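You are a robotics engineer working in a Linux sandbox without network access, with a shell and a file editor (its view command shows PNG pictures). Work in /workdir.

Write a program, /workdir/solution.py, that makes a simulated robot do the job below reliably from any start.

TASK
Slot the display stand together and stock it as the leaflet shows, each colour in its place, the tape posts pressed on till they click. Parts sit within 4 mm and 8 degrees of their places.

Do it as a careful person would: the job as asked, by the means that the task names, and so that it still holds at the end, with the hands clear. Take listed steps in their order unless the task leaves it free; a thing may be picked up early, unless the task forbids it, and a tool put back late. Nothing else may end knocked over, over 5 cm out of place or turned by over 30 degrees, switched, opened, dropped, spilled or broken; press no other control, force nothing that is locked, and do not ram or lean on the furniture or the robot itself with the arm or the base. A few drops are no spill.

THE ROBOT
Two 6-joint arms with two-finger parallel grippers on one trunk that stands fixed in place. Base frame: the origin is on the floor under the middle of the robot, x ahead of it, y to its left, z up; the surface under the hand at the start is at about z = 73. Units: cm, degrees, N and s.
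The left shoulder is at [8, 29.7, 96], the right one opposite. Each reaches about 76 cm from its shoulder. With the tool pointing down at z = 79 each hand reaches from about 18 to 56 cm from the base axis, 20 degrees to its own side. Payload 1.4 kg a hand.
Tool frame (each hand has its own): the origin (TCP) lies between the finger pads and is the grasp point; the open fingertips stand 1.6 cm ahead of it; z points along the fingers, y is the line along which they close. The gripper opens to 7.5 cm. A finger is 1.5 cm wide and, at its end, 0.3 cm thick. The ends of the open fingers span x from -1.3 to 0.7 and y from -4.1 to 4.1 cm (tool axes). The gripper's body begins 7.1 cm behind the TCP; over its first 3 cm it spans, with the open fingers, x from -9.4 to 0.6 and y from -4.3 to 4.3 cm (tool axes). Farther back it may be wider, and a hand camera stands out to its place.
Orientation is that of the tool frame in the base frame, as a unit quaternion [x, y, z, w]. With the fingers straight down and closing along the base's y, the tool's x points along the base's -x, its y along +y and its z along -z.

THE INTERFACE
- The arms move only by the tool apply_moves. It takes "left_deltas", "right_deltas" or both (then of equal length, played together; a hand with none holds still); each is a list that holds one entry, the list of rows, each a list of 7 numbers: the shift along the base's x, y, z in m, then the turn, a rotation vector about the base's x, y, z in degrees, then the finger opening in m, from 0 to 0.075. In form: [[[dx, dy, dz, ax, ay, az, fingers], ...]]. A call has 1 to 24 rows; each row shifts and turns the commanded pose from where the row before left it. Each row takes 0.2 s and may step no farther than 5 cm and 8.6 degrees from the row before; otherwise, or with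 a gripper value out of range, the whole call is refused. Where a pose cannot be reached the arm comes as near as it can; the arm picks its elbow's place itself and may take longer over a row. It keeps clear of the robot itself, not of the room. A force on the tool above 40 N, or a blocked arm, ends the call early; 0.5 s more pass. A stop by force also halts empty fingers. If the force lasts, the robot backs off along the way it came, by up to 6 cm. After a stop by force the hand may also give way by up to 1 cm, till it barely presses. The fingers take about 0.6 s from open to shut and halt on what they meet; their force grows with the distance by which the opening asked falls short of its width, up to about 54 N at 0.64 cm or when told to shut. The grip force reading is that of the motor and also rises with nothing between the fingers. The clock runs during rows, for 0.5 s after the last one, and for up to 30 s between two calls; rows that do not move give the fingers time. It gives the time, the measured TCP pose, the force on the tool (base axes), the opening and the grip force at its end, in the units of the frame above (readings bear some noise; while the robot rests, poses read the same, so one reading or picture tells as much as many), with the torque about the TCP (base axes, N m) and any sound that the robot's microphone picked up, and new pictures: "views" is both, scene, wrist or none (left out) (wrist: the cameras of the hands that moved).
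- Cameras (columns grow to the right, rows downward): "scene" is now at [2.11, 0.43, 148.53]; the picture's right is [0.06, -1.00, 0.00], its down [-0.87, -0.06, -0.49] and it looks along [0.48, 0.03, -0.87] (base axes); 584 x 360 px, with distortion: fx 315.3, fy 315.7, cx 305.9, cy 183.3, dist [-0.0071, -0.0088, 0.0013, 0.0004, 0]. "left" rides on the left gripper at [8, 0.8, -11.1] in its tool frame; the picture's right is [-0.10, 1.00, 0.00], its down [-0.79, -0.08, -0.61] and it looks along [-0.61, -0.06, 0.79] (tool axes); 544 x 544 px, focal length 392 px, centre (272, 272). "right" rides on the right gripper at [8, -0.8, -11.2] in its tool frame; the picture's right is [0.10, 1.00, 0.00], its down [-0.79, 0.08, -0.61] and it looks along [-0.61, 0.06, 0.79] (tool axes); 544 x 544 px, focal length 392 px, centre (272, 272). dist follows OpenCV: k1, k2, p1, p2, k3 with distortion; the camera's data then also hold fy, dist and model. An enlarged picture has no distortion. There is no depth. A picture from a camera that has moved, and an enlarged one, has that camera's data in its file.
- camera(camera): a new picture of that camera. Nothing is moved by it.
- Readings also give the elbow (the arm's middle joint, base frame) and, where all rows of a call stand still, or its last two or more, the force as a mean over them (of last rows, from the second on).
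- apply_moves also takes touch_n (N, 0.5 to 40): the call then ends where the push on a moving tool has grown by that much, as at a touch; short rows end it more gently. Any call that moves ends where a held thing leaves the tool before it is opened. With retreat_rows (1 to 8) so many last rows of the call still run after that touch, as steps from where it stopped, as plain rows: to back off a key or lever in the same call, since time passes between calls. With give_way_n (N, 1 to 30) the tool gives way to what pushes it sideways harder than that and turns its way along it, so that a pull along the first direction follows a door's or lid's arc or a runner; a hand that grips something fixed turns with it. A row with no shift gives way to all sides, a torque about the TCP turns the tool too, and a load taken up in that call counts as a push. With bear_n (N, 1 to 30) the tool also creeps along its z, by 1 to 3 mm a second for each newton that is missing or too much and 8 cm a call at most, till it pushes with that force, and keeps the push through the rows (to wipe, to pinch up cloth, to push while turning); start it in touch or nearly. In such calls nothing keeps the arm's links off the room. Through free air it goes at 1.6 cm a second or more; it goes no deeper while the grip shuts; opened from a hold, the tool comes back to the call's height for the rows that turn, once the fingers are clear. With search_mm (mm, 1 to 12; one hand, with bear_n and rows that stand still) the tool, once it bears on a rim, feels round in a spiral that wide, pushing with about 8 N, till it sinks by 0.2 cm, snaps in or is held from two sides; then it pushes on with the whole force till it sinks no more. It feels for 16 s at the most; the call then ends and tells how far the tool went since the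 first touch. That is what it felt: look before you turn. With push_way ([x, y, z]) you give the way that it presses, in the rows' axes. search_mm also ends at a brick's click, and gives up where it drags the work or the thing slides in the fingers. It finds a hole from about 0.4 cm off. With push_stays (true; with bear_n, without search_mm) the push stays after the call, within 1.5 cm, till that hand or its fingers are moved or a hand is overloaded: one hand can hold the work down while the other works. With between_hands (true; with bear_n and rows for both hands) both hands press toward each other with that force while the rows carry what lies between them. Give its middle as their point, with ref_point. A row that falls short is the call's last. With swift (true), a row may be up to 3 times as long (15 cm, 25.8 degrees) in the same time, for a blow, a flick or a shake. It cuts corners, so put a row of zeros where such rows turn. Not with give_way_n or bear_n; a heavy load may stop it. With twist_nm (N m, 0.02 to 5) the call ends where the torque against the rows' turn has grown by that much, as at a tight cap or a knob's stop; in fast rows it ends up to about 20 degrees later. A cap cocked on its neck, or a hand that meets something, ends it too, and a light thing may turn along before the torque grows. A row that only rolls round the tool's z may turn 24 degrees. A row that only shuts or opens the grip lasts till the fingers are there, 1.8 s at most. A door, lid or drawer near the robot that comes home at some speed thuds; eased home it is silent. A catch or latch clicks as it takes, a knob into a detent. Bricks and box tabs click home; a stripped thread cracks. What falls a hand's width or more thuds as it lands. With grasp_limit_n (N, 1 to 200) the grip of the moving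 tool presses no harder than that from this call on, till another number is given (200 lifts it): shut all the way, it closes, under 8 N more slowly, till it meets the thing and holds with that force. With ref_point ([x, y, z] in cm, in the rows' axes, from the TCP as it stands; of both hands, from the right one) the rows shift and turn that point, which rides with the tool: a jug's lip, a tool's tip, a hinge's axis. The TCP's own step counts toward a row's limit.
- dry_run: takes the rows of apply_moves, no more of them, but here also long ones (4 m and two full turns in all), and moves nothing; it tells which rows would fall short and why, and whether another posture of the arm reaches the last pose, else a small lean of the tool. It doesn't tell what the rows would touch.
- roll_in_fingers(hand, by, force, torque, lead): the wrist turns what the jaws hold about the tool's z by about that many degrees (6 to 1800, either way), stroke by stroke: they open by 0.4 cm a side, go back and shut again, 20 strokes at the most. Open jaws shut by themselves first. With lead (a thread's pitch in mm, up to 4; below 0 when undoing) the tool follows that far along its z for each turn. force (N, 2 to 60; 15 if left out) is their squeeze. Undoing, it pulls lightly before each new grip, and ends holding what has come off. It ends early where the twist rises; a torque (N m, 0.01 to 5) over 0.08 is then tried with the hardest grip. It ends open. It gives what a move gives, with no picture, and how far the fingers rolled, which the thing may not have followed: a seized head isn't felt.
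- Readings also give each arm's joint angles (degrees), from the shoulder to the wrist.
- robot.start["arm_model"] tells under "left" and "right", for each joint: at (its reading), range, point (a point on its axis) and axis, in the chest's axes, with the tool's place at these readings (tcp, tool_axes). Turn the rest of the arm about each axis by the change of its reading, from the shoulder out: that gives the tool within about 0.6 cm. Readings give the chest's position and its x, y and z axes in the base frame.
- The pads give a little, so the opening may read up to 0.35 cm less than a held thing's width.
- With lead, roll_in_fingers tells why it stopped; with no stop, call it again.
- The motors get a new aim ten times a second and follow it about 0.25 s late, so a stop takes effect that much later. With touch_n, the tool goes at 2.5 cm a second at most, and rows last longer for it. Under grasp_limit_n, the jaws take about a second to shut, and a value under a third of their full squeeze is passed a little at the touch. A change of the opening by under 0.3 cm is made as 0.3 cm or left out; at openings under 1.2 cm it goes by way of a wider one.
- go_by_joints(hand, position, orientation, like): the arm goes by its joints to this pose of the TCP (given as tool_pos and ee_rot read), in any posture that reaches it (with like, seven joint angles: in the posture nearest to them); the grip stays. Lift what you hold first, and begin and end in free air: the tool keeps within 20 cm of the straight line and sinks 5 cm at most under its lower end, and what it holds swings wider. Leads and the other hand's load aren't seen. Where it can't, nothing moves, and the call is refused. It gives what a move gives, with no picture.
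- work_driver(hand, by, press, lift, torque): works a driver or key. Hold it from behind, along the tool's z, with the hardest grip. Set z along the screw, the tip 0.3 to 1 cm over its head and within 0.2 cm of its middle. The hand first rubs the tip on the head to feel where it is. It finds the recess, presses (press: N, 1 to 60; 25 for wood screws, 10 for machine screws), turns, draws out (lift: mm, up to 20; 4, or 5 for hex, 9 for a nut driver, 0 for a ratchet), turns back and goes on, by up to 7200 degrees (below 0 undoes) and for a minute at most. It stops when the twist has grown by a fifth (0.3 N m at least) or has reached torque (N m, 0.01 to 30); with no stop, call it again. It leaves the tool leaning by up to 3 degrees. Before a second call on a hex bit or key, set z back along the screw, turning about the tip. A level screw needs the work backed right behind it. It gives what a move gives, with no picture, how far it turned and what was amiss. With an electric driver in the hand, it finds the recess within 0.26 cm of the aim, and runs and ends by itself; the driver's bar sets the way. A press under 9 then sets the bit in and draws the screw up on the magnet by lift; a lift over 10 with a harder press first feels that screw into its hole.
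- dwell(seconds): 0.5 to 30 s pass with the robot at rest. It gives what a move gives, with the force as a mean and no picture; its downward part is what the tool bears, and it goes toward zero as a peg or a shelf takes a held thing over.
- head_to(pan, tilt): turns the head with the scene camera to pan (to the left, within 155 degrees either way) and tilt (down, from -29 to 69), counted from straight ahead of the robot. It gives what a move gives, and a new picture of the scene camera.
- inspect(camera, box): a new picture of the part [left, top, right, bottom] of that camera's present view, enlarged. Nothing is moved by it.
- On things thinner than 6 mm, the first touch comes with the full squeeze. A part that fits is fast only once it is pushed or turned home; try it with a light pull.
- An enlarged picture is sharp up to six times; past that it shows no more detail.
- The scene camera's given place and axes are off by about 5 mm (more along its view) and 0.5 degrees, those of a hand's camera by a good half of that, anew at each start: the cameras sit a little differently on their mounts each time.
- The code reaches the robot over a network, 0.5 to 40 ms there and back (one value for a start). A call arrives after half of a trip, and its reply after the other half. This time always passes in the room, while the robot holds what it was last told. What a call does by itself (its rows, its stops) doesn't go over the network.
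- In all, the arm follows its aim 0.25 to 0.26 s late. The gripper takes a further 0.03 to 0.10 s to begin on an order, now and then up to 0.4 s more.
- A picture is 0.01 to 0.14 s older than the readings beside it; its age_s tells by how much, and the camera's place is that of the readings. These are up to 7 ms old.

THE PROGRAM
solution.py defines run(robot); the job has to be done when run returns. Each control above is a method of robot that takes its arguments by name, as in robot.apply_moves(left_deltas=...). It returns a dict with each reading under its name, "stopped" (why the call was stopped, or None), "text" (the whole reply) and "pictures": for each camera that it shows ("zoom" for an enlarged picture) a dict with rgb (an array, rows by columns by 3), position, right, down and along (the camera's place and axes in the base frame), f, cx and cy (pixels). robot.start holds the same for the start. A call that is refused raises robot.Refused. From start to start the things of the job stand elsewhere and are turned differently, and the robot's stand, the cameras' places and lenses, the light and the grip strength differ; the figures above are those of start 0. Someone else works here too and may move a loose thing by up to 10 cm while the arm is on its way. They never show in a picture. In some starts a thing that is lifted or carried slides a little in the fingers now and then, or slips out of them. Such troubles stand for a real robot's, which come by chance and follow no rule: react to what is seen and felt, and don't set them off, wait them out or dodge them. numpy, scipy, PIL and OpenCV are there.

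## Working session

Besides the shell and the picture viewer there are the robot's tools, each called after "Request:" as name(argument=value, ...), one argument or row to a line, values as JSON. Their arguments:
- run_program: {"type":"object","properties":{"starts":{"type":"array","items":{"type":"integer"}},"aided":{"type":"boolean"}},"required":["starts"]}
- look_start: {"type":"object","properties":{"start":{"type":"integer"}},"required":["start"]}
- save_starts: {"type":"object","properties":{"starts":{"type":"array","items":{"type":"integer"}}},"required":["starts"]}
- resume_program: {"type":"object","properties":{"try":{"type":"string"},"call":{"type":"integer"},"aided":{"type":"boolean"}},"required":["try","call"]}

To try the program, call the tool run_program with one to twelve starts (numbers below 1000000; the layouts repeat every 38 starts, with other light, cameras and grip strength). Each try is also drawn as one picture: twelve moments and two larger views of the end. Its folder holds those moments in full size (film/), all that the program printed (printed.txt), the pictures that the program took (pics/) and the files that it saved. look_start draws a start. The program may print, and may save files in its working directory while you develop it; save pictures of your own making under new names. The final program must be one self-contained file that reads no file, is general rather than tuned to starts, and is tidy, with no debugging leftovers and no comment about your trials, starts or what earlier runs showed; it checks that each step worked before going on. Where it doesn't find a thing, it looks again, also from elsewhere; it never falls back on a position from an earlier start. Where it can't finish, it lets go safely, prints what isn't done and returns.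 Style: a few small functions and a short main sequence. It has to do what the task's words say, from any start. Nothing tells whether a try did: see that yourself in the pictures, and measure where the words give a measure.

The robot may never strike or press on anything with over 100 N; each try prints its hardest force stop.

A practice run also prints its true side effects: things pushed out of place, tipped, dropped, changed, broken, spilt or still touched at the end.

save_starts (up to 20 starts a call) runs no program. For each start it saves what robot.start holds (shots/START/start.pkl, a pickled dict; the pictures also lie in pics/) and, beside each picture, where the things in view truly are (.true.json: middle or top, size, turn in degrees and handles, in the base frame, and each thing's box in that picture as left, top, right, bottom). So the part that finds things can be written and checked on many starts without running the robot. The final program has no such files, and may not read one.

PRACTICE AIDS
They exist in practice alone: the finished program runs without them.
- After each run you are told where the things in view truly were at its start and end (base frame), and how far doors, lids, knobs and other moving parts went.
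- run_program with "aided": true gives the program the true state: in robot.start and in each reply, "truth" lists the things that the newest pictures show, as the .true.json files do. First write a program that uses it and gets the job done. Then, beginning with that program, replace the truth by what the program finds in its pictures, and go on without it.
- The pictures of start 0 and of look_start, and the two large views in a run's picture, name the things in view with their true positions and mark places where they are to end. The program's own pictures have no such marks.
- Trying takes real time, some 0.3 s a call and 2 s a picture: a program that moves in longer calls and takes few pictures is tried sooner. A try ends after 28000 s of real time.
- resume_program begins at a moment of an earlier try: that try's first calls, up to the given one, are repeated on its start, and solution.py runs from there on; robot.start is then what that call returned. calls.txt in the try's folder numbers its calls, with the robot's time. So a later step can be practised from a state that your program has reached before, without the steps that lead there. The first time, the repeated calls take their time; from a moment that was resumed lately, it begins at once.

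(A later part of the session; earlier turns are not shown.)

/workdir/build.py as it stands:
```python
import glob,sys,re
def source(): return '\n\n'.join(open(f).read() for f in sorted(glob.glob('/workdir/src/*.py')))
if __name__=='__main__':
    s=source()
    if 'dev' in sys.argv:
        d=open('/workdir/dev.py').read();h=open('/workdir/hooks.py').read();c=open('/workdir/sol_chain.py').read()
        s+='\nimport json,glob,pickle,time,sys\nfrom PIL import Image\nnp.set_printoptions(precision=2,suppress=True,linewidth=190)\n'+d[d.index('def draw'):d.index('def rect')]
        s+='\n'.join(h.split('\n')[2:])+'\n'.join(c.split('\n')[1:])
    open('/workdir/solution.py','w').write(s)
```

```bash
cd /workdir; awk '$2>500 && $2<720' runs/054_start205/calls.txt | awk '{printf "%s %s %s; ", $1,$2,$4}' | cut -c1-5000; ls runs/054_start205/pics | wc -l; ls runs/054_start205/pics | sed -n 1,10p; cat mont.py
```

```text
294 501.9 apply_moves; 295 504.3 apply_moves; 296 505.0 go_by_joints; 297 508.3 apply_moves; 298 512.2 apply_moves; 299 514.3 apply_moves; 300 514.4 camera; 301 514.4 camera; 302 514.5 inspect; 303 516.4 apply_moves; 304 518.5 apply_moves; 305 518.5 camera; 306 518.6 camera; 307 518.6 inspect; 308 521.1 apply_moves; 309 523.2 apply_moves; 310 524.8 apply_moves; 311 524.8 camera; 312 524.8 camera; 313 524.9 inspect; 314 526.7 apply_moves; 315 526.8 camera; 316 526.8 camera; 317 526.8 inspect; 318 532.5 apply_moves; 319 534.2 apply_moves; 320 534.2 camera; 321 534.2 camera; 322 534.3 inspect; 323 536.6 apply_moves; 324 538.9 apply_moves; 325 543.6 apply_moves; 326 545.0 apply_moves; 327 546.1 apply_moves; 328 548.2 apply_moves; 329 549.6 apply_moves; 330 551.9 apply_moves; 331 557.4 apply_moves; 332 559.1 apply_moves; 333 559.1 inspect; 334 559.1 inspect; 335 559.2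 inspect; 336 559.2 inspect; 337 561.8 go_by_joints; 338 565.8 apply_moves; 339 568.7 apply_moves; 340 568.7 camera; 341 570.0 apply_moves; 342 571.7 apply_moves; 343 573.1 apply_moves; 344 576.2 apply_moves; 345 581.4 apply_moves; 346 582.8 apply_moves; 347 584.1 apply_moves; 348 584.9 go_by_joints; 349 589.7 apply_moves; 350 589.7 inspect; 351 589.7 inspect; 352 589.8 inspect; 353 589.8 inspect; 354 591.4 inspect; 355 591.5 inspect; 356 591.5 inspect; 357 591.5 inspect; 358 591.6 inspect; 359 591.6 inspect; 360 591.6 inspect; 361 591.7 inspect; 362 591.7 inspect; 363 593.2 go_by_joints; 364 598.6 apply_moves; 365 599.5 apply_moves; 366 599.5 camera; 367 602.3 apply_moves; 368 602.3 camera; 369 604.7 apply_moves; 370 606.8 apply_moves; 371 606.9 camera; 372 609.6 apply_moves; 373 609.7 camera; 374 615.2 apply_moves; 375 616.0 go_by_joints; 376 621.4 apply_moves; 377 622.7 apply_moves; 378 622.8 camera; 379 625.4 apply_moves; 380 625.4 camera; 381 627.5 apply_moves; 382 630.7 apply_moves; 383 630.7 camera; 384 633.6 apply_moves; 385 633.6 camera; 386 638.0 apply_moves; 387 640.3 apply_moves; 388 640.3 inspect; 389 640.3 inspect; 390 640.4 inspect; 391 640.4 inspect; 392 640.4 inspect; 393 640.5 inspect; 394 640.5 inspect; 395 640.5 inspect; 396 640.5 inspect; 397 640.6 inspect; 398 640.7 inspect; 399 640.7 inspect; 400 640.7 inspect; 401 642.5 inspect; 402 642.6 inspect; 403 642.6 inspect; 404 642.6 inspect; 405 642.6 inspect; 406 642.7 inspect; 407 642.7 inspect; 408 642.7 inspect; 409 642.8 inspect; 410 644.4 go_by_joints; 411 647.9 apply_moves; 412 651.8 apply_moves; 413 651.9 camera; 414 653.1 apply_moves; 415 655.1 apply_moves; 416 656.4 apply_moves; 417 659.5 apply_moves; 418 663.9 apply_moves; 419 666.8 apply_moves; 420 669.5 apply_moves; 421 671.5 apply_moves; 422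 672.3 go_by_joints; 423 675.8 apply_moves; 424 679.2 apply_moves; 425 679.2 camera; 426 679.2 camera; 427 679.3 inspect; 428 681.3 apply_moves; 429 683.4 apply_moves; 430 685.8 apply_moves; 431 685.8 camera; 432 685.8 camera; 433 685.9 inspect; 434 688.5 apply_moves; 435 690.6 apply_moves; 436 692.8 apply_moves; 437 694.3 apply_moves; 438 694.3 camera; 439 694.4 camera; 440 694.4 inspect; 441 696.5 apply_moves; 442 696.5 camera; 443 696.5 camera; 444 696.6 inspect; 445 702.4 apply_moves; 446 703.1 apply_moves; 447 704.5 apply_moves; 448 705.8 apply_moves; 449 708.1 apply_moves; 450 709.5 apply_moves; 451 712.3 apply_moves; 452 717.6 apply_moves; 453 718.9 apply_moves; 454 719.0 inspect; 455 719.0 inspect; 456 719.0 inspect; 457 719.0 inspect; 
870
000_left.json
000_left.png
000_right.json
000_right.png
000_scene.json
000_scene.png
003_scene.json
003_scene.png
004_zoom.json
004_zoom.png
import sys
from PIL import Image
def mont(files,out,cols=2,scale=1):
    ims=[Image.open(f).convert('RGB') if isinstance(f,str) else Image.fromarray(f) for f in files]
    ims=[i.resize((int(i.width*scale),int(i.height*scale)),Image.LANCZOS) for i in ims]
    w=max(i.width for i in ims);h=max(i.height for i in ims)
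    M=Image.new('RGB',(w*cols,h*((len(ims)+cols-1)//cols)))
    for k,i in enumerate(ims): M.paste(i,(k%cols*w,k//cols*h))
    M.save(out)
if __name__=='__main__':
    mont(sys.argv[4:],sys.argv[1],int(sys.argv[2]),float(sys.argv[3]))
```

```bash
cd /workdir; cat runs/054_start205/pics/004_zoom.json | cut -c1-600; echo; python3 - <<'E'
import glob,json,os
fs=sorted(glob.glob('runs/054_start205/pics/*.png'),key=lambda f:int(os.path.basename(f).split('_')[0]))
print([os.path.basename(f)[:-4] for f in fs if 325<=int(os.path.basename(f).split('_')[0])<=420])
E
```

```text
{"position": [2.71, 0.01, 149.15], "right": [0.0015, -1.0, 0.0], "down": [-0.8285, -0.0013, -0.56], "along": [0.56, 0.0009, -0.8285], "f": 898.5, "cx": 611.7, "cy": 366.0, "age_s": 0.044}

['326_right', '339_left', '340_right', '341_zoom', '344_left', '345_right', '346_zoom', '350_left', '351_right', '352_zoom', '354_left', '355_right', '356_zoom', '359_left', '360_right', '361_zoom', '373_zoom', '374_zoom', '375_zoom', '376_zoom', '381_right', '391_zoom', '392_zoom', '393_zoom', '394_zoom', '395_zoom', '396_zoom', '397_zoom', '398_zoom', '399_zoom', '400_zoom', '401_zoom', '402_zoom', '403_zoom', '408_left', '410_left', '413_left', '415_left', '420_right']
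```

```bash
cd /workdir; P=runs/054_start205/pics; python3 mont.py o.png 3 0.7 $P/381_right.png $P/391_zoom.png $P/392_zoom.png $P/393_zoom.png $P/394_zoom.png $P/408_left.png $P/410_left.png $P/420_right.png $P/413_left.png; python3 -c "
from PIL import Image; print(Image.open('o.png').size)"
```

```text
(1224, 1140)
```

View /workdir/o.png

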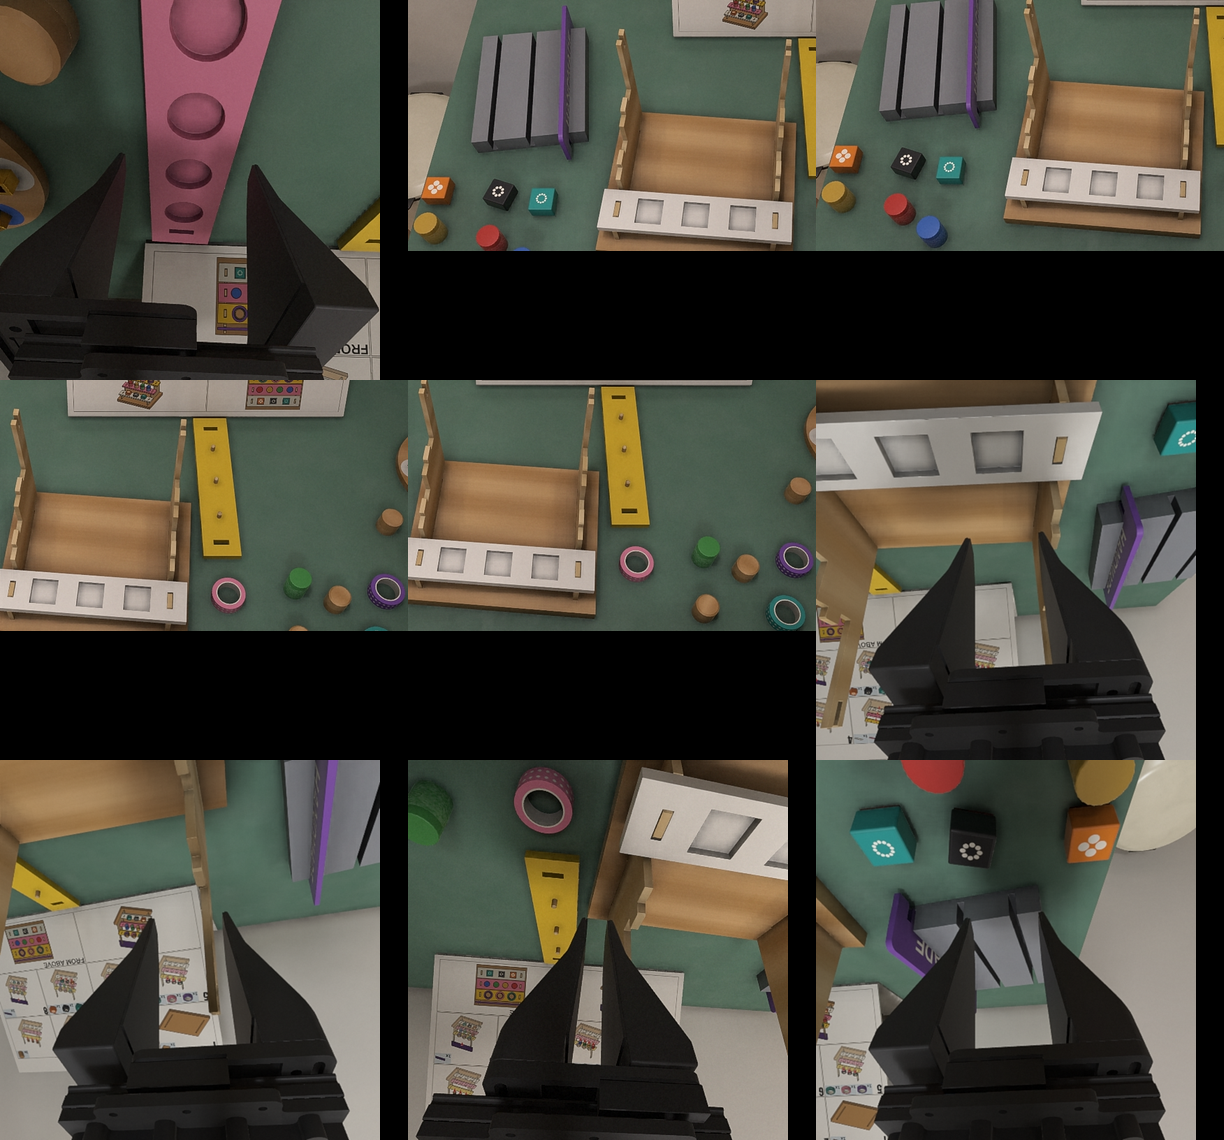

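```bash
cd /workdir; P=runs/054_start205/pics; python3 mont.py o.png 3 0.7 $P/39[5-9]_zoom.png $P/40[0-3]_zoom.png; sed -n 338,352p runs/054_start205/calls.txt; ls runs/054_start205/film; ls $P | grep scene
```

```text
338 565.8 s apply_moves
339 568.7 s apply_moves
340 568.7 s camera
341 570.0 s apply_moves
342 571.7 s apply_moves
343 573.1 s apply_moves
344 576.2 s apply_moves
345 581.4 s apply_moves
346 582.8 s apply_moves
347 584.1 s apply_moves
348 584.9 s go_by_joints
349 589.7 s apply_moves
350 589.7 s inspect
351 589.7 s inspect
352 589.8 s inspect
00_0s.png
01_51s.png
02_112s.png
03_161s.png
04_231s.png
05_363s.png
06_508s.png
07_780s.png
08_916s.png
09_1071s.png
10_1322s.png
11_1496s.png
000_scene.json
000_scene.png
003_scene.json
003_scene.png
```

View /workdir/o.png

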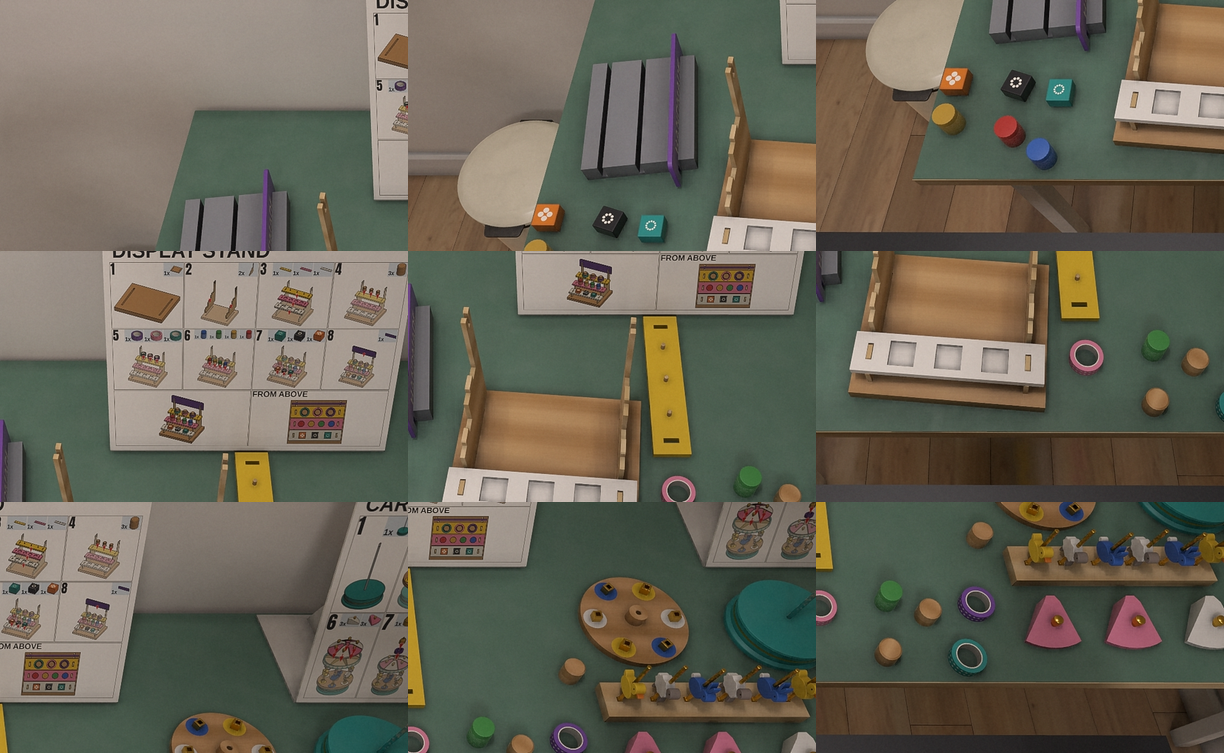

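```bash
cd /workdir
python3 build.py dev; cat src/j_pick.py; sed -n 1,110p src/d_parts.py
```

```text
# ---------------------------------------------------------------- taking and letting go

def outline(part, T):
    return apply(T, corners(part.low, part.high))


def drawn_back(part, T):
    """From a grasp at T, the pose in which the fingers are clear of the part."""
    if part.kind == "side":
        return shifted(T @ pose((0, 0, -8)), 1.5 * Z)
    return shifted(T, (part.high[2] - GRIPS[part.kind][0][2] + 1.6) * Z)


def look_at(bench, arm, part):
    """Makes sure, with the hand camera, that a loose part is where it is thought to be."""
    views = [arm.view()]
    slack = 1 if arm.sight(views, bench.bodies()) else 2.5
    sigma = doubt(np.array([0.3, 0.3, 0.06]) * slack, [0, 0, (3 if part.kind in SMALL else 1) * bool(part.period)])
    play, match = locate(views, [part.body()], part.middle(), sigma, bench.bodies([part]))
    if match < 0.45:
        raise Trouble(f"the {part.name} isn't where it was")
    part.T = play.motion() @ part.T


def pick(bench, part, plan, spot=None):
    """Takes a part up. While it is held, its T is the place where it would be put down: spot, or where it lay."""
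    arm, width = plan.arm, part.width
    bench.park(bench.other(arm))
    arm.opening = width + 1.5
    bench.travel(arm, drawn_back(part, part.T @ plan.turn_start @ plan.grasp))
    look_at(bench, arm, part)
    grasp = part.T @ plan.turn_start @ plan.grasp
    arm.reach(drawn_back(part, grasp))
    arm.reach(grasp)
    arm.grip(0)
    if abs(arm.width - width + 0.1) > 0.35:
        raise Trouble(f"missed the {part.name}")
    arm.held, arm.meant = part, inv(plan.turn_goal @ plan.grasp)
    arm.hold = arm.clamped(inv(arm.hand()) @ grasp @ arm.meant)
    part.T = part.T @ plan.turn_start @ inv(plan.turn_goal) if spot is None else spot
    arm.go(shifted(arm.hand(), 5 * Z), 0.5)


def let_go(bench, arm):
    part = arm.held
    part.T = arm.hand() @ arm.hold
    with contextlib.suppress(Trouble):
        arm.push(arm.hand(), rows=3)
    arm.held = None
    arm.grip(part.width + RELEASE.get(part.kind, 1.5))
    clear = drawn_back(part, arm.hand())
    arm.go(clear, 0.5, learn=False)
    if (short := gap(arm.hand(), clear)[2]) > 0.4:
        arm.go(shifted(clear, min(short, 1.5) * Z), 0.5, learn=False)


def free_place(bench, arm):
    """The place for the held part, or the nearest free one if that has been taken."""
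    part, room = arm.held, bench.room()
    filled = np.stack(np.meshgrid(*np.linspace(0.7 * part.low, 0.7 * part.high, 9).T), -1).reshape(-1, 3)
    place = part.T if part.kind in UPRIGHT else level_pose(part.T, TABLE)
    if part.kind in UPRIGHT or room.distances(apply(place, np.r_[filled, part.shape.rows[:, 0]])).min() > 0.2:
        return place
    for shift in sorted(itertools.product(range(-24, 25, 2), range(-24, 25, 2), [0]), key=np.linalg.norm):
        T = shifted(place, shift)
        points = apply(T, np.r_[filled, part.shape.rows[:, 0]])
        if bench.mat[cells(points)].all() and room.distances(points).min() > 1.5:
            if ease(arm, T @ inv(arm.hold), 3.5, part.width + 1.5, room) > 0.1:
                return T
    raise Trouble(f"no free spot for the {part.name}")


def set_down(bench, arm):
    """Puts the held part at its place on the table."""
    part, spot = arm.held, free_place(bench, arm)
    T = spot @ inv(arm.hold)
    bench.travel(arm, shifted(T, 4.5 * Z))
    arm.sight([arm.view()], bench.bodies())
    arm.reach(shifted(T, (3 if part.kind in UPRIGHT else 1) * Z), 0.3)
    arm.push(shifted(T, -0.2 * Z), [(spot[:3, 3], -1.5 * Z)])
    let_go(bench, arm)
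    part.T = level_pose(part.T, spot[2, 3])


def set_aside(bench, part, lane):
    """Moves a small part to a free spot or, if it can't be got at, a neighbour of it."""
    if part in bench.loose() and not any(arm.held for arm in bench.arms):
        apart = {other: np.linalg.norm(other.T[:3, 3] - part.T[:3, 3]) for other in bench.loose()}
        for other in sorted((other for other in apart if apart[other] < 7), key=apart.get):
            plan, spot = plan_aside(bench, other, lane, part.T[:3, 3])
            if plan:
                pick(bench, other, plan, spot)
                break
        else:
            if part.cleared:
                raise Trouble(f"no free spot for the {part.name}")
            part.cleared = True
    for arm in bench.arms:
        if arm.held:
            arm.held.cleared = True
            set_down(bench, arm)


def pinch_base(bench, plan):
    """Sets one finger into a slot and pinches the strip beside it."""
    arm, base, outward = plan.arm, bench.base, np.sign(plan.grasp[1, 3]) * Y
    for attempt in range(5):
        arm.opening = 3.2
        bench.travel(arm, shifted(base.T @ plan.grasp, 3.5 * Z))
        look_at(bench, arm, base)
        T = base.T @ shifted(plan.grasp, outward * (arm.width / 2 - 1.22 + 0.04 * attempt * RNG.normal()))
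        rim, tip = shifted(T, 1.05 * Z), FINGER_END - outward * arm.width / 2
        arm.poise(rim, tip, base.T[:3, :2] / [0.2, 0.04])
        arm.dip(rim, tip, 0.9)
        arm.push(T, [(apply(T, tip), -1.5 * Z)])
        arm.grip(0)
        if abs(arm.width - base.width + 0.1) < 0.3:
            return
        arm.go(shifted(arm.hand(), 2.5 * Z), 0.5, learn=False)
    raise Trouble("can't get hold of the base")


def draw_base(bench, track):
    base, plan = bench.base, plan_ahead(bench, bench.base, track[0], track[-1])
    arm = plan.arm
    pinch_base(bench, plan)
    hold = inv(arm.hand()) @ base.T
    try:
        for first in range(0, len(track), 6):
            arm.follow(np.array([arm.joints(T @ inv(hold)) for T in track[first:first + 6]]), learn=False)
        goal = track[-1] @ inv(hold)
        for _ in range(3):
            goal = twist(0.9 * gap(arm.hand(), track[-1] @ inv(hold)) * [1, 1, 0, 0, 0, 1], goal[:3, 3]) @ goal
            arm.go(goal, learn=False)
        arm.push(arm.hand())
    finally:
        base.T = level_pose(arm.hand() @ hold, TABLE)
        arm.grip(base.width + RELEASE["base"])
        arm.go(shifted(arm.hand(), 3.5 * Z), 0.5, learn=False)
# ---------------------------------------------------------------- the kit (cm; each part's origin is the middle of its underside)

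TABLE = 73.0
MAT = np.array([90, 120, 95.0])  # all colours are given for a light in which the table's mat shows like this
WOOD = (188, 152, 92)
STOCK = ("roll", "jar", "stamp")
SMALL, UPRIGHT = ("post", *STOCK), ("side", "header")
TABS, STEPS = (-5.97, -0.67, 4.63), (3.91, 7.41, 10.91)


def base_shape():
    shape = Shape(WOOD, 0.7)
    shape.block(10, 12, 0, 1.8)
    for y in (-9.5, 9.5):
        shape.rim(square(0, y, 7.04, 0.34, 1.8), Z, hole=True)
    return shape


def side_shape():
    shape = Shape(WOOD, 0.6)
    outline = [(-8.5, 1.26), (-6.95, 1.26), (-6.95, 0.15), (-6.8, 0), (6.8, 0), (6.95, 0.15), (6.95, 1.26), (9.62, 1.26),
               (9.62, 19.9), (8.84, 19.9), (8.84, 17.9), (8.16, 17.9), (8.16, 19.9), (7.37, 19.9), (7.37, STEPS[2])]
    shape.boxes = [[(-6.95, -0.3, 0), (6.95, 0.3, 1.3)], [(7.37, -0.3, 1.3), (9.62, 0.3, 19.9)]]
    for x, z, front, below in zip(TABS[::-1], STEPS[::-1], (2.05, -3.25, -8.5), STEPS[1::-1] + (None,)):
        outline += [(x + 1, z), (x + 1, z + 0.85), (x + 0.85, z + 1), (x - 0.85, z + 1), (x - 1, z + 0.85), (x - 1, z),
                    (front, z)] + [(front, below)] * bool(below)
        shape.boxes += [[(front, -0.3, 1.3), (7.37, 0.3, z)], [(x - 0.9, -0.3, z), (x + 0.9, 0.3, z + 1)]]
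    shape.plate([(x, 0.3, z) for x, z in outline], -0.6 * Y)
    return shape


def header_shape(colour):
    shape = Shape(colour, 0.6)
    half = [(9.15, 0), (9.15, 1.8), (9.85, 1.8), (9.85, 0), (11.5, 0), (11.5, 4.8), (11.27, 5.37), (10.7, 5.6)]
    shape.plate([(x, 0.3, z) for x, z in half + [(-x, z) for x, z in half[::-1]]], -0.6 * Y)
    shape.boxes = [[(-11.5, -0.3, 1.8), (11.5, 0.3, 5.6)], [(-9.15, -0.3, 0), (9.15, 0.3, 1.8)],
                   [(9.85, -0.3, 0), (11.5, 0.3, 1.8)], [(-11.5, -0.3, 0), (-9.85, 0.3, 1.8)]]
    return shape


def shelf_shape(colour, squares=(), pockets=(), pegs=()):
    shape = Shape(colour, 0.5)
    shape.block(11.5, 2.5, 0, 1)
    for x in (-9.5, 9.5):
        shape.rim(square(x, 0, 0.34, 1.05, 1), Z, hole=True)
    for x in squares:
        shape.rim(square(x, 0, 1.56, 1.56, 1), Z, hole=True)
    for x in pockets:
        shape.lathe(x, [(2, 1), (1.46, 1), (1.46, 0.4)])
    for x in pegs:
        shape.lathe(x, [(0, 1), (0.3, 1), (0.3, 1.93), (0, 1.93)])
    return shape


def round_shape(colour, *profiles):
    shape = Shape(colour, 0.35)
    for profile in profiles:
        shape.lathe(0, profile)
    return shape


def block_shape(colour, half_x, half_y, low, high):
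    shape = Shape(colour, 0.35 if half_x < 2 else 1.0)
    shape.block(half_x, half_y, low, high)
    return shape


POST = [[(0, 0), (1.38, 0), (1.38, 2.6), (1.18, 2.8), (0, 2.8)]]
ROLL = [[(1.55, 0), (2.1, 0), (2.1, 1.5), (1.55, 1.5), (1.55, 0)]]
JAR = [[(0, 0.03), (1.385, 0.03), (1.385, 2.8)], [(0, 2.8), (1.36, 2.8), (1.36, 3.73), (0, 3.73)]]


class Part:
    """A piece of the kit: T is where it is, seat where it belongs on the base, period the turn that leaves it alike."""

    def __init__(self, name, shape, period, seat=(0, 0, 0), seat_yaw=0):
        self.name, self.kind, self.shape, self.period = name, name.split()[-1], shape, period
        self.seat, self.T = pose(seat, rot(Z, seat_yaw)), None
        self.seated = self.cleared = self.sought = False
        self.picks = self.tries = self.presses = 0
        self.weight = {"side": 0.9, "shelf": 0.6, "header": 0.45}.get(self.kind, 0.1)
        self.low, self.high = shape.rows[:, 0].min(0), shape.rows[:, 0].max(0)
        self.width = 2.16 if name == "base" else 2 * self.high[1]  # between the fingers; the base is taken beside a slot

    def body(self):
        return self.shape, self.T

    def middle(self):
        return apply(self.T, (self.low + self.high) / 2)


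def make_kit():
    """The parts in the order of the leaflet's steps."""
    thirds, quarters = (5.6, 0, -5.6), (6.6, 2.2, -2.2, -6.6)
    kit = [Part("base", base_shape(), 180)]
    kit += [Part(name + " side", side_shape(), 360, (0, y, 0.54)) for name, y in (("right", -9.5), ("left", 9.5))]
    kit += [Part("white shelf", shelf_shape((218, 226, 198), squares=thirds), 180, (TABS[0], 0, 4.45), 90),
            Part("pink shelf", shelf_shape((212, 131, 144), pockets=quarters), 180, (TABS[1], 0, 7.95), 90),
            Part("yellow shelf", shelf_shape((212, 187, 48), pegs=thirds), 180, (TABS[2], 0, 11.45), 90)]
    for name, y in zip(("left", "middle", "right"), thirds):
        kit.append(Part(name + " post", round_shape(WOOD, *POST), 0, (TABS[2], y, 12.45)))
    for (name, colour), y in zip({"teal": (58, 143, 126), "pink": (200, 128, 138), "purple": (108, 78, 140)}.items(), thirds):
        kit.append(Part(name + " roll", round_shape(colour, *ROLL), 0, (TABS[2], y, 12.45)))
    for (name, colour), y in zip({"red": (194, 72, 60), "gold": (208, 181, 74), "green": (82, 153, 78),
                                  "blue": (62, 108, 165)}.items(), quarters):
        kit.append(Part(name + " jar", round_shape(colour, *JAR), 0, (TABS[1], y, 8.35)))
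    for (name, colour), y in zip({"orange": (195, 125, 42), "black": (44, 48, 43), "teal": (52, 138, 120)}.items(), thirds):
        kit.append(Part(name + " stamp", block_shape(colour, 1.46, 1.46, 0.38, 2.33), 90, (TABS[0], y, 4.85)))
    return kit + [Part("header", header_shape((108, 70, 138)), 360, (8.5, 0, 16.64), -90)]
```

Request:
run_program(
  starts=[205,210,211,212,213,214,215,216],
)

```text
start 205: the program ran to its end; ended at 1906 s after 1112 calls; force stops 0; side effects: none; picture: runs/055_start205/film.png
truly, at the start (base frame, cm): stand base middle [51.5, 4.5, 73.9], turned -90.0 degrees; stepped side middle [53.0, 32.9, 83.5], turned -83.0 degrees; stepped side middle [53.6, 27.9, 83.5], turned -83.0 degrees; header sign middle [53.6, 22.9, 76.4], turned 7.0 degrees; stand shelf middle [51.2, -21.0, 73.5], turned 0.0 degrees; stand shelf middle [50.7, -29.6, 73.5], turned -3.0 degrees; stand shelf middle [51.2, -13.0, 74.0], turned 0.0 degrees; washi tape roll middle [27.8, -30.8, 73.7], turned -87.0 degrees; flower stamp middle [30.2, 16.2, 74.2], turned -137.0 degrees; washi tape roll middle [34.6, -13.2, 73.7], turned -141.0 degrees; flower stamp middle [36.8, 29.4, 74.2], turned -108.0 degrees; washi tape roll middle [36.6, -4.5, 73.7], turned 75.0 degrees; flower stamp middle [37.4, 10.5, 74.2], turned 51.0 degrees; glitter jar middle [30.4, 29.0, 74.9], turned -59.0 degrees; glitter jar middle [31.9, 36.9, 74.9], turned 140.0 degrees; glitter jar middle [38.1, 4.0, 74.9], turned 78.0 degrees
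truly, at the end (base frame, cm): stand base middle [38.1, 3.7, 73.9], turned -95.0 degrees; stepped side middle [39.4, 13.1, 83.5], turned -95.0 degrees; stepped side middle [37.9, -5.9, 83.5], turned -95.0 degrees; header sign middle [46.6, 3.0, 92.5], turned -95.0 degrees; stand shelf middle [32.1, 4.2, 78.0], turned 85.0 degrees; stand shelf middle [37.4, 3.7, 81.5], turned 85.0 degrees; stand shelf middle [42.7, 3.2, 85.5], turned 85.0 degrees; washi tape roll middle [43.1, 8.8, 86.2], turned 59.0 degrees; flower stamp middle [32.6, 9.8, 79.1], turned 175.0 degrees; washi tape roll middle [42.6, 3.3, 86.2], turned -139.0 degrees; flower stamp middle [32.1, 4.2, 79.1], turned 177.0 degrees; washi tape roll middle [42.1, -2.4, 86.2], turned 114.0 degrees; flower stamp middle [31.7, -1.4, 79.1], turned 85.0 degrees; glitter jar middle [38.0, 10.3, 83.3], turned -109.0 degrees; glitter jar middle [37.5, 6.0, 83.3], turned 30.0 degrees; glitter jar middle [37.3, 1.5, 83.3], turned -164.0 degrees
The stand is assembled and stocked.

start 210: the program ran to its end; ended at 1819 s after 1043 calls; force stops 0; side effects: none; picture: runs/055_start210/film.png
truly, at the start (base frame, cm): stand base middle [61.5, -0.5, 73.9], turned -90.0 degrees; stepped side middle [63.9, 28.5, 83.5], turned -78.0 degrees; stepped side middle [64.9, 23.6, 83.5], turned -78.0 degrees; header sign middle [65.5, 18.6, 76.4], turned 12.0 degrees; stand shelf middle [60.6, -26.6, 73.5], turned 1.0 degrees; stand shelf middle [61.2, -34.0, 73.5], turned 0.0 degrees; stand shelf middle [60.1, -17.5, 74.0], turned 3.0 degrees; washi tape roll middle [41.4, -24.7, 73.7], turned -155.0 degrees; flower stamp middle [47.1, 4.3, 74.2], turned 52.0 degrees; washi tape roll middle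 [42.7, -37.7, 73.7], turned -171.0 degrees; flower stamp middle [45.3, 28.0, 74.2], turned 2.0 degrees; washi tape roll middle [41.5, -12.7, 73.7], turned -53.0 degrees; flower stamp middle [41.6, 15.5, 74.2], turned -107.0 degrees; glitter jar middle [39.3, 9.1, 74.9], turned 84.0 degrees; glitter jar middle [40.8, 30.6, 74.9], turned -90.0 degrees; glitter jar middle [42.1, 3.5, 74.9], turned -89.0 degrees
truly, at the end (base frame, cm): stand base middle [46.1, 0.0, 73.9], turned -84.0 degrees; stepped side middle [45.7, 9.5, 83.5], turned -84.0 degrees; stepped side middle [47.7, -9.4, 83.5], turned -84.0 degrees; header sign middle [54.6, 0.8, 92.5], turned -84.0 degrees; stand shelf middle [40.2, -0.6, 78.0], turned 96.0 degrees; stand shelf middle [45.4, -0.1, 81.5], turned 96.0 degrees; stand shelf middle [50.7, 0.5, 85.5], turned 96.0 degrees; washi tape roll middle [50.0, 6.0, 86.2], turned -59.0 degrees; flower stamp middle [39.6, 5.0, 79.1], turned 6.0 degrees; washi tape roll middle [50.6, 0.4, 86.2], turned -60.0 degrees; flower stamp middle [40.2, -0.6, 79.1], turned 7.0 degrees; washi tape roll middle [51.2, -5.1, 86.2], turned -7.0 degrees; flower stamp middle [40.8, -6.1, 79.1], turned -175.0 degrees; glitter jar middle [44.7, 6.6, 83.3], turned 121.0 degrees; glitter jar middle [45.2, 2.2, 83.3], turned -10.0 degrees; glitter jar middle [45.6, -2.2, 83.3], turned -81.0 degrees
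The stand is assembled and stocked.

start 211: the program ran to its end; ended at 1857 s after 1092 calls; force stops 0; side effects: none; picture: runs/055_start211/film.png
truly, at the start (base frame, cm): stand base middle [44.0, 3.2, 73.9], turned -89.0 degrees; stepped side middle [44.1, 35.9, 83.5], turned -87.0 degrees; stepped side middle [44.4, 30.9, 83.5], turned -87.0 degrees; header sign middle [44.1, 25.9, 76.4], turned 3.0 degrees; stand shelf middle [43.5, -20.5, 73.5], turned -1.0 degrees; stand shelf middle [46.2, -29.0, 73.5], turned 0.0 degrees; stand shelf middle [46.2, -13.0, 74.0], turned 0.0 degrees; washi tape roll middle [30.6, -32.9, 73.7], turned 178.0 degrees; flower stamp middle [25.6, 21.2, 74.2], turned -51.0 degrees; washi tape roll middle [25.2, -21.2, 73.7], turned -166.0 degrees; flower stamp middle [31.0, 36.8, 74.2], turned -75.0 degrees; washi tape roll middle [26.6, 4.4, 73.7], turned 125.0 degrees; flower stamp middle [24.5, 31.2, 74.2], turned -172.0 degrees; glitter jar middle [59.2, 12.3, 74.9], turned 173.0 degrees; glitter jar middle [36.6, 19.4, 74.9], turned 166.0 degrees; glitter jar middle [23.2, 39.0, 74.9], turned 132.0 degrees
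truly, at the end (base frame, cm): stand base middle [41.2, 4.9, 73.9], turned -79.0 degrees; stepped side middle [39.9, 14.3, 83.5], turned -79.0 degrees; stepped side middle [43.5, -4.4, 83.5], turned -79.0 degrees; header sign middle [49.5, 6.4, 92.5], turned -79.0 degrees; stand shelf middle [35.3, 3.7, 78.0], turned 101.0 degrees; stand shelf middle [40.5, 4.7, 81.5], turned 101.0 degrees; stand shelf middle [45.6, 5.7, 85.5], turned 101.0 degrees; washi tape roll middle [44.6, 11.2, 86.2], turned -21.0 degrees; flower stamp middle [34.2, 9.2, 79.1], turned -168.0 degrees; washi tape roll middle [45.6, 5.7, 86.2], turned -140.0 degrees; flower stamp middle [35.3, 3.7, 79.1], turned -168.0 degrees; washi tape roll middle [46.6, 0.2, 86.2], turned 61.0 degrees; flower stamp middle [36.3, -1.8, 79.1], turned 99.0 degrees; glitter jar middle [39.2, 11.2, 83.3], turned -116.0 degrees; glitter jar middle [40.2, 6.9, 83.3], turned 131.0 degrees; glitter jar middle [40.9, 2.6, 83.3], turned -142.0 degrees
The stand is assembled and stocked.

start 212: the program ran to its end; ended at 1818 s after 1099 calls; force stops 0; side effects: none; picture: runs/055_start212/film.png
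truly, at the start (base frame, cm): stand base middle [46.5, 4.5, 73.9], turned -90.0 degrees; stepped side middle [55.7, 32.4, 83.5], turned -96.0 degrees; stepped side middle [55.2, 27.4, 83.5], turned -96.0 degrees; header sign middle [54.2, 22.5, 76.4], turned -6.0 degrees; stand shelf middle [46.2, -21.0, 73.5], turned 0.0 degrees; stand shelf middle [46.0, -28.7, 73.5], turned -4.0 degrees; stand shelf middle [44.9, -13.0, 74.0], turned 2.0 degrees; washi tape roll middle [29.4, -18.5, 73.7], turned 8.0 degrees; flower stamp middle [28.7, 5.8, 74.2], turned -146.0 degrees; washi tape roll middle [25.7, -33.5, 73.7], turned -145.0 degrees; flower stamp middle [25.9, 32.2, 74.2], turned 21.0 degrees; washi tape roll middle [23.4, -8.3, 73.7], turned 138.0 degrees; flower stamp middle [27.9, 24.8, 74.2], turned 130.0 degrees; glitter jar middle [32.3, 18.3, 74.9], turned -28.0 degrees; glitter jar middle [35.2, 23.4, 74.9], turned 103.0 degrees; glitter jar middle [30.5, -1.7, 74.9], turned -176.0 degrees
truly, at the end (base frame, cm): stand base middle [43.9, 4.1, 73.9], turned -86.0 degrees; stepped side middle [43.8, 13.6, 83.5], turned -86.0 degrees; stepped side middle [45.2, -5.4, 83.5], turned -86.0 degrees; header sign middle [52.4, 4.7, 92.5], turned -86.0 degrees; stand shelf middle [37.9, 3.6, 78.0], turned 94.0 degrees; stand shelf middle [43.2, 4.0, 81.5], turned 94.0 degrees; stand shelf middle [48.5, 4.4, 85.5], turned 94.0 degrees; washi tape roll middle [48.0, 10.0, 86.2], turned 73.0 degrees; flower stamp middle [37.5, 9.3, 79.1], turned -86.0 degrees; washi tape roll middle [48.6, 4.4, 86.2], turned -161.0 degrees; flower stamp middle [37.9, 3.6, 79.1], turned -84.0 degrees; washi tape roll middle [49.0, -1.2, 86.2], turned 37.0 degrees; flower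 stamp middle [38.3, -1.9, 79.1], turned -176.0 degrees; glitter jar middle [42.7, 10.7, 83.3], turned 97.0 degrees; glitter jar middle [43.1, 6.3, 83.3], turned 77.0 degrees; glitter jar middle [43.4, 1.9, 83.3], turned 113.0 degrees
The stand is assembled and stocked.

start 213: the program ran to its end; ended at 1815 s after 1275 calls; force stops 0; side effects: none; picture: runs/055_start213/film.png
truly, at the start (base frame, cm): stand base middle [56.5, -5.5, 73.9], turned -90.0 degrees; stepped side middle [61.9, 25.6, 83.5], turned -94.0 degrees; stepped side middle [61.6, 20.6, 83.5], turned -94.0 degrees; header sign middle [60.7, 15.6, 76.4], turned -4.0 degrees; stand shelf middle [54.2, -31.1, 73.5], turned -4.0 degrees; stand shelf middle [56.2, -39.0, 73.5], turned 0.0 degrees; stand shelf middle [56.2, -23.0, 74.0], turned 0.0 degrees; washi tape roll middle [34.2, -33.5, 73.7], turned -127.0 degrees; flower stamp middle [45.5, 16.4, 74.2], turned 16.0 degrees; washi tape roll middle [40.1, -41.1, 73.7], turned 57.0 degrees; flower stamp middle [35.8, 25.4, 74.2], turned 53.0 degrees; washi tape roll middle [34.4, -17.2, 73.7], turned -101.0 degrees; flower stamp middle [36.4, 11.1, 74.2], turned -110.0 degrees; glitter jar middle [38.1, 0.7, 74.9], turned 82.0 degrees; glitter jar middle [36.1, 19.5, 74.9], turned -100.0 degrees; glitter jar middle [37.7, -6.5, 74.9], turned -59.0 degrees
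truly, at the end (base frame, cm): stand base middle [47.4, -4.8, 73.9], turned -86.0 degrees; stepped side middle [47.3, 4.7, 83.5], turned -86.0 degrees; stepped side middle [48.7, -14.2, 83.5], turned -86.0 degrees; header sign middle [55.9, -4.1, 92.5], turned -86.0 degrees; stand shelf middle [41.5, -5.2, 78.0], turned 94.0 degrees; stand shelf middle [46.8, -4.8, 81.5], turned 94.0 degrees; stand shelf middle [52.1, -4.5, 85.5], turned 94.0 degrees; washi tape roll middle [51.6, 1.1, 86.2], turned -167.0 degrees; flower stamp middle [41.1, 0.4, 79.1], turned 4.0 degrees; washi tape roll middle [52.0, -4.5, 86.2], turned -180.0 degrees; flower stamp middle [41.5, -5.2, 79.1], turned 5.0 degrees; washi tape roll middle [34.1, -26.5, 73.7], turned -81.0 degrees; flower stamp middle [41.9, -10.8, 79.1], turned -175.0 degrees; glitter jar middle [46.3, 1.8, 83.3], turned 114.0 degrees; glitter jar middle [46.6, -2.6, 83.3], turned -127.0 degrees; glitter jar middle [47.0, -7.0, 83.3], turned -132.0 degrees
Not done: right post, purple roll

start 214: the program ran to its end; ended at 2057 s after 1194 calls; force stops 0; side effects: none; picture: runs/055_start214/film.png
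truly, at the start (base frame, cm): stand base middle [55.2, -5.4, 73.9], turned -89.0 degrees; stepped side middle [63.8, 24.0, 83.5], turned -98.0 degrees; stepped side middle [63.1, 19.1, 83.5], turned -98.0 degrees; header sign middle [61.9, 14.2, 76.4], turned -8.0 degrees; stand shelf middle [56.2, -31.0, 73.5], turned 0.0 degrees; stand shelf middle [56.2, -39.0, 73.5], turned 0.0 degrees; stand shelf middle [56.2, -23.0, 74.0], turned 0.0 degrees; washi tape roll middle [35.1, -23.9, 73.7], turned 36.0 degrees; flower stamp middle [34.7, 4.5, 74.2], turned -89.0 degrees; washi tape roll middle [39.8, -39.8, 73.7], turned 130.0 degrees; flower stamp middle [44.6, 24.5, 74.2], turned 100.0 degrees; washi tape roll middle [32.7, -12.0, 73.7], turned -128.0 degrees; flower stamp middle [40.8, 19.1, 74.2], turned 76.0 degrees; glitter jar middle [37.9, -0.9, 74.9], turned -110.0 degrees; glitter jar middle [35.3, 17.4, 74.9], turned 131.0 degrees; glitter jar middle [47.4, 17.6, 74.9], turned -88.0 degrees
truly, at the end (base frame, cm): stand base middle [47.2, -5.7, 73.9], turned -86.0 degrees; stepped side middle [47.1, 3.9, 83.5], turned -86.0 degrees; stepped side middle [48.4, -15.1, 83.5], turned -86.0 degrees; header sign middle [55.7, -5.1, 92.5], turned -86.0 degrees; stand shelf middle [41.2, -6.1, 78.0], turned 94.0 degrees; stand shelf middle [46.6, -5.7, 81.5], turned 94.0 degrees; stand shelf middle [51.8, -5.3, 85.5], turned 94.0 degrees; washi tape roll middle [51.3, 0.3, 86.2], turned 81.0 degrees; flower stamp middle [40.8, -0.4, 79.1], turned 4.0 degrees; washi tape roll middle [51.7, -5.4, 86.2], turned -120.0 degrees; flower stamp middle [41.2, -6.0, 79.1], turned 95.0 degrees; washi tape roll middle [52.3, -10.9, 86.2], turned -65.0 degrees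; flower stamp middle [41.6, -11.6, 79.1], turned 94.0 degrees; glitter jar middle [46.1, 0.9, 83.3], turned -76.0 degrees; glitter jar middle [46.5, -3.6, 83.3], turned 106.0 degrees; glitter jar middle [46.7, -7.9, 83.3], turned 6.0 degrees
The stand is assembled and stocked.

start 215: the program ran to its end; ended at 2058 s after 1226 calls; force stops 0; side effects: none; picture: runs/055_start215/film.png
truly, at the start (base frame, cm): stand base middle [61.5, -6.7, 73.9], turned -89.0 degrees; stepped side middle [63.9, 24.1, 83.5], turned -79.0 degrees; stepped side middle [64.9, 19.2, 83.5], turned -79.0 degrees; header sign middle [65.4, 14.2, 76.4], turned 11.0 degrees; stand shelf middle [57.6, -31.3, 73.5], turned -1.0 degrees; stand shelf middle [61.2, -39.0, 73.5], turned 0.0 degrees; stand shelf middle [61.2, -23.0, 74.0], turned 0.0 degrees; washi tape roll middle [41.4, -24.8, 73.7], turned -160.0 degrees; flower stamp middle [40.7, -10.2, 74.2], turned -39.0 degrees; washi tape roll middle [47.7, -45.2, 73.7], turned -1.0 degrees; flower stamp middle [50.6, 15.6, 74.2], turned 11.0 degrees; washi tape roll middle [40.1, -16.6, 73.7], turned -11.0 degrees; flower stamp middle [40.1, 12.2, 74.2], turned -109.0 degrees; glitter jar middle [43.2, 3.0, 74.9], turned -18.0 degrees; glitter jar middle [47.1, -4.5, 74.9], turned -7.0 degrees; glitter jar middle [41.8, 22.9, 74.9], turned -107.0 degrees
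truly, at the end (base frame, cm): stand base middle [46.7, -5.5, 73.9], turned -83.0 degrees; stepped side middle [46.1, 4.0, 83.5], turned -83.0 degrees; stepped side middle [48.4, -14.8, 83.5], turned -83.0 degrees; header sign middle [55.1, -4.5, 92.5], turned -83.0 degrees; stand shelf middle [40.7, -6.1, 78.0], turned 97.0 degrees; stand shelf middle [46.1, -5.5, 81.5], turned 97.0 degrees; stand shelf middle [51.3, -5.0, 85.5], turned 97.0 degrees; washi tape roll middle [50.6, 0.6, 86.2], turned 161.0 degrees; flower stamp middle [40.1, -0.6, 79.1], turned -83.0 degrees; washi tape roll middle [51.3, -5.0, 86.2], turned 96.0 degrees; flower stamp middle [40.7, -6.1, 79.1], turned -82.0 degrees; washi tape roll middle [51.9, -10.5, 86.2], turned -158.0 degrees; flower stamp middle [41.4, -11.7, 79.1], turned -174.0 degrees; glitter jar middle [45.3, 1.1, 83.3], turned 94.0 degrees; glitter jar middle [45.7, -3.3, 83.3], turned 163.0 degrees; glitter jar middle [46.4, -7.7, 83.3], turned -115.0 degrees
The stand is assembled and stocked.

start 216: the program ran to its end; ended at 2001 s after 1138 calls; force stops 1, the hardest at 42 N; side effects: fs sign is still touched; picture: runs/055_start216/film.png
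truly, at the start (base frame, cm): stand base middle [56.5, -5.5, 73.9], turned -90.0 degrees; stepped side middle [61.9, 20.5, 83.5], turned -95.0 degrees; header sign middle [60.9, 15.5, 76.4], turned -5.0 degrees; stand shelf middle [56.2, -31.0, 73.5], turned 0.0 degrees; stand shelf middle [56.2, -39.0, 73.5], turned 0.0 degrees; stand shelf middle [56.2, -23.0, 74.0], turned 0.0 degrees; washi tape roll middle [39.4, -23.4, 73.7], turned -12.0 degrees; flower stamp middle [42.0, -1.7, 74.2], turned -136.0 degrees; washi tape roll middle [40.6, -35.0, 73.7], turned -170.0 degrees; flower stamp middle [36.2, 25.0, 74.2], turned -41.0 degrees; washi tape roll middle [40.5, -12.5, 73.7], turned -122.0 degrees; flower stamp middle [37.1, 9.8, 74.2], turned 137.0 degrees; glitter jar middle [34.7, 16.6, 74.9], turned 47.0 degrees; glitter jar middle [45.9, 19.2, 74.9], turned -112.0 degrees; glitter jar middle [35.1, -4.8, 74.9], turned 87.0 degrees; glitter jar middle [46.3, 10.2, 74.9], turned -178.0 degrees
truly, at the end (base frame, cm): stand base middle [43.4, -6.1, 73.9], turned -86.0 degrees; stepped side middle [43.2, 3.5, 83.5], turned -86.0 degrees; stepped side middle [44.7, -15.4, 83.5], turned -86.0 degrees; header sign middle [44.7, 18.8, 82.3], turned 167.0 degrees; stand shelf middle [37.4, -6.5, 78.0], turned 95.0 degrees; stand shelf middle [42.7, -6.1, 81.5], turned 95.0 degrees; stand shelf middle [48.0, -5.7, 85.5], turned 95.0 degrees; washi tape roll middle [47.4, -0.1, 86.2], turned 107.0 degrees; flower stamp middle [37.0, -1.0, 79.1], turned -85.0 degrees; washi tape roll middle [48.0, -5.6, 86.2], turned -76.0 degrees; flower stamp middle [37.4, -6.5, 79.1], turned -85.0 degrees; washi tape roll middle [48.4, -11.2, 86.2], turned 92.0 degrees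; flower stamp middle [37.8, -12.1, 79.1], turned -176.0 degrees; glitter jar middle [42.2, 0.5, 83.3], turned 142.0 degrees; glitter jar middle [42.6, -3.9, 83.3], turned 162.0 degrees; glitter jar middle [42.9, -8.2, 83.3], turned -119.0 degrees
Stopped: can't see the header over the stand
Not done: header
```

```bash
cd /workdir; python3 st.py 055 | cut -c1-250 | head -90
```

```text
start205 1112 calls 1190s: aside5 draw@155 
   170 ! draw_base out of reach
   risi lesi whsh pish yesh lepo mipo ripo tero piro puro reja goja grja blja orst blst test he@1032:4/0
start210 1043 calls 1099s: aside6 draw@174 risi lesi whsh pish yesh lepo mipo ripo tero piro puro reja goja grja blja orst blst test he@1000:2/0
start211 1092 calls 1170s: aside3 draw@114 risi lesi whsh pish yesh lepo mipo ripo tero piro puro reja goja grja blja orst blst test he@1026:6/0
start212 1099 calls 1165s: aside2 draw@78 aside2 draw@99 aside2 draw@122 risi lesi whsh pish yesh@353:2/14 lepo mipo ripo tero piro@667:1/4 puro reja goja grja blja orst blst test he@1051:2/0
start213 1275 calls 1227s: aside6 draw@180 
   211 look 9s base [ 0.3 -0.2 -1. ] white shelf [-5.6 0.4 0. ] stock 0.00
   risi lesi whsh 
   375 look 9s LOST middle post stock 0.00
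   pish 
   432 look 11s LOST middle post stock 0.00
   yesh 
   504 look 11s LOST middle post stock 0.00
   lepo 
   562 look 14s LOST middle post stock 0.00
   mipo 
   562 > search
   592 look 8s LOST middle post stock 0.00
   mipo 
   592 > search
   679 look 10s LOST right post stock 0.00
   ripo 
   679 > search
   724 look 8s LOST right post stock 0.00
   tero 
   785 look 13s LOST right post stock 0.09
   piro 
   839 look 12s LOST right post stock 0.09
   reja 
   889 look 12s LOST right post stock 0.09
   goja 
   947 look 11s LOST right post stock 0.09
   grja 
   999 look 12s LOST right post stock 0.09
   blja 
   1049 look 11s LOST right post stock 0.09
   orst 
   1097 look 12s LOST right post stock 0.09
   blst 
   1153 look 10s LOST right post stock 0.09
   test 
   1208 look 12s LOST right post stock 0.09
   he@1208:3/0 
   1275 look 11s LOST right post stock 0.09
  
start214 1194 calls 1200s: 
   157 ! set_aside the teal roll isn't where it was
   168 look 10s teal roll [3.1 6.2 0. ] stock 0.00
   aside9 draw@235 risi lesi whsh pish yesh lepo mipo ripo tero piro puro reja goja grja blja orst blst test he@1131:3/0
start215 1226 calls 1273s: 
   213 ! set_aside the hand is held up
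   228 look 9s middle post [-5. 4.7 -5.3] stock 0.00
   aside10 draw@268 risi lesi whsh pish 
   452 STOP stopped in row 14 (right hand): the held thing left the tool
   452 ! mount stopped in row 14 (right hand): the held thing left the tool
   469 look 11s pink shelf found [ 61.18 -39.25 73. ] stock 0.00
   pish yesh lepo mipo ripo tero piro puro reja goja 
   946 ! mount out of reach
   goja grja blja orst blst test he@1177:2/0
start216 1138 calls 1296s: aside6 draw@173 risi lesi@247:1/4 whsh pish yesh lepo mipo ripo tero piro puro reja goja grja blja orst blst test he 
   1066 ! mount can't see the header over the stand
   he 
   1082 ! mount can't see the header over the stand
   he 
   1098 ! mount can't see the header over the stand
   he 
   1112 ! mount can't see the header over the stand
   he 
   1127 ! mount can't see the header over the stand
   1138 STOP stopped in row 7 (left hand): the force on the tool passed its limit at 42 N (the readings are from after
  
```

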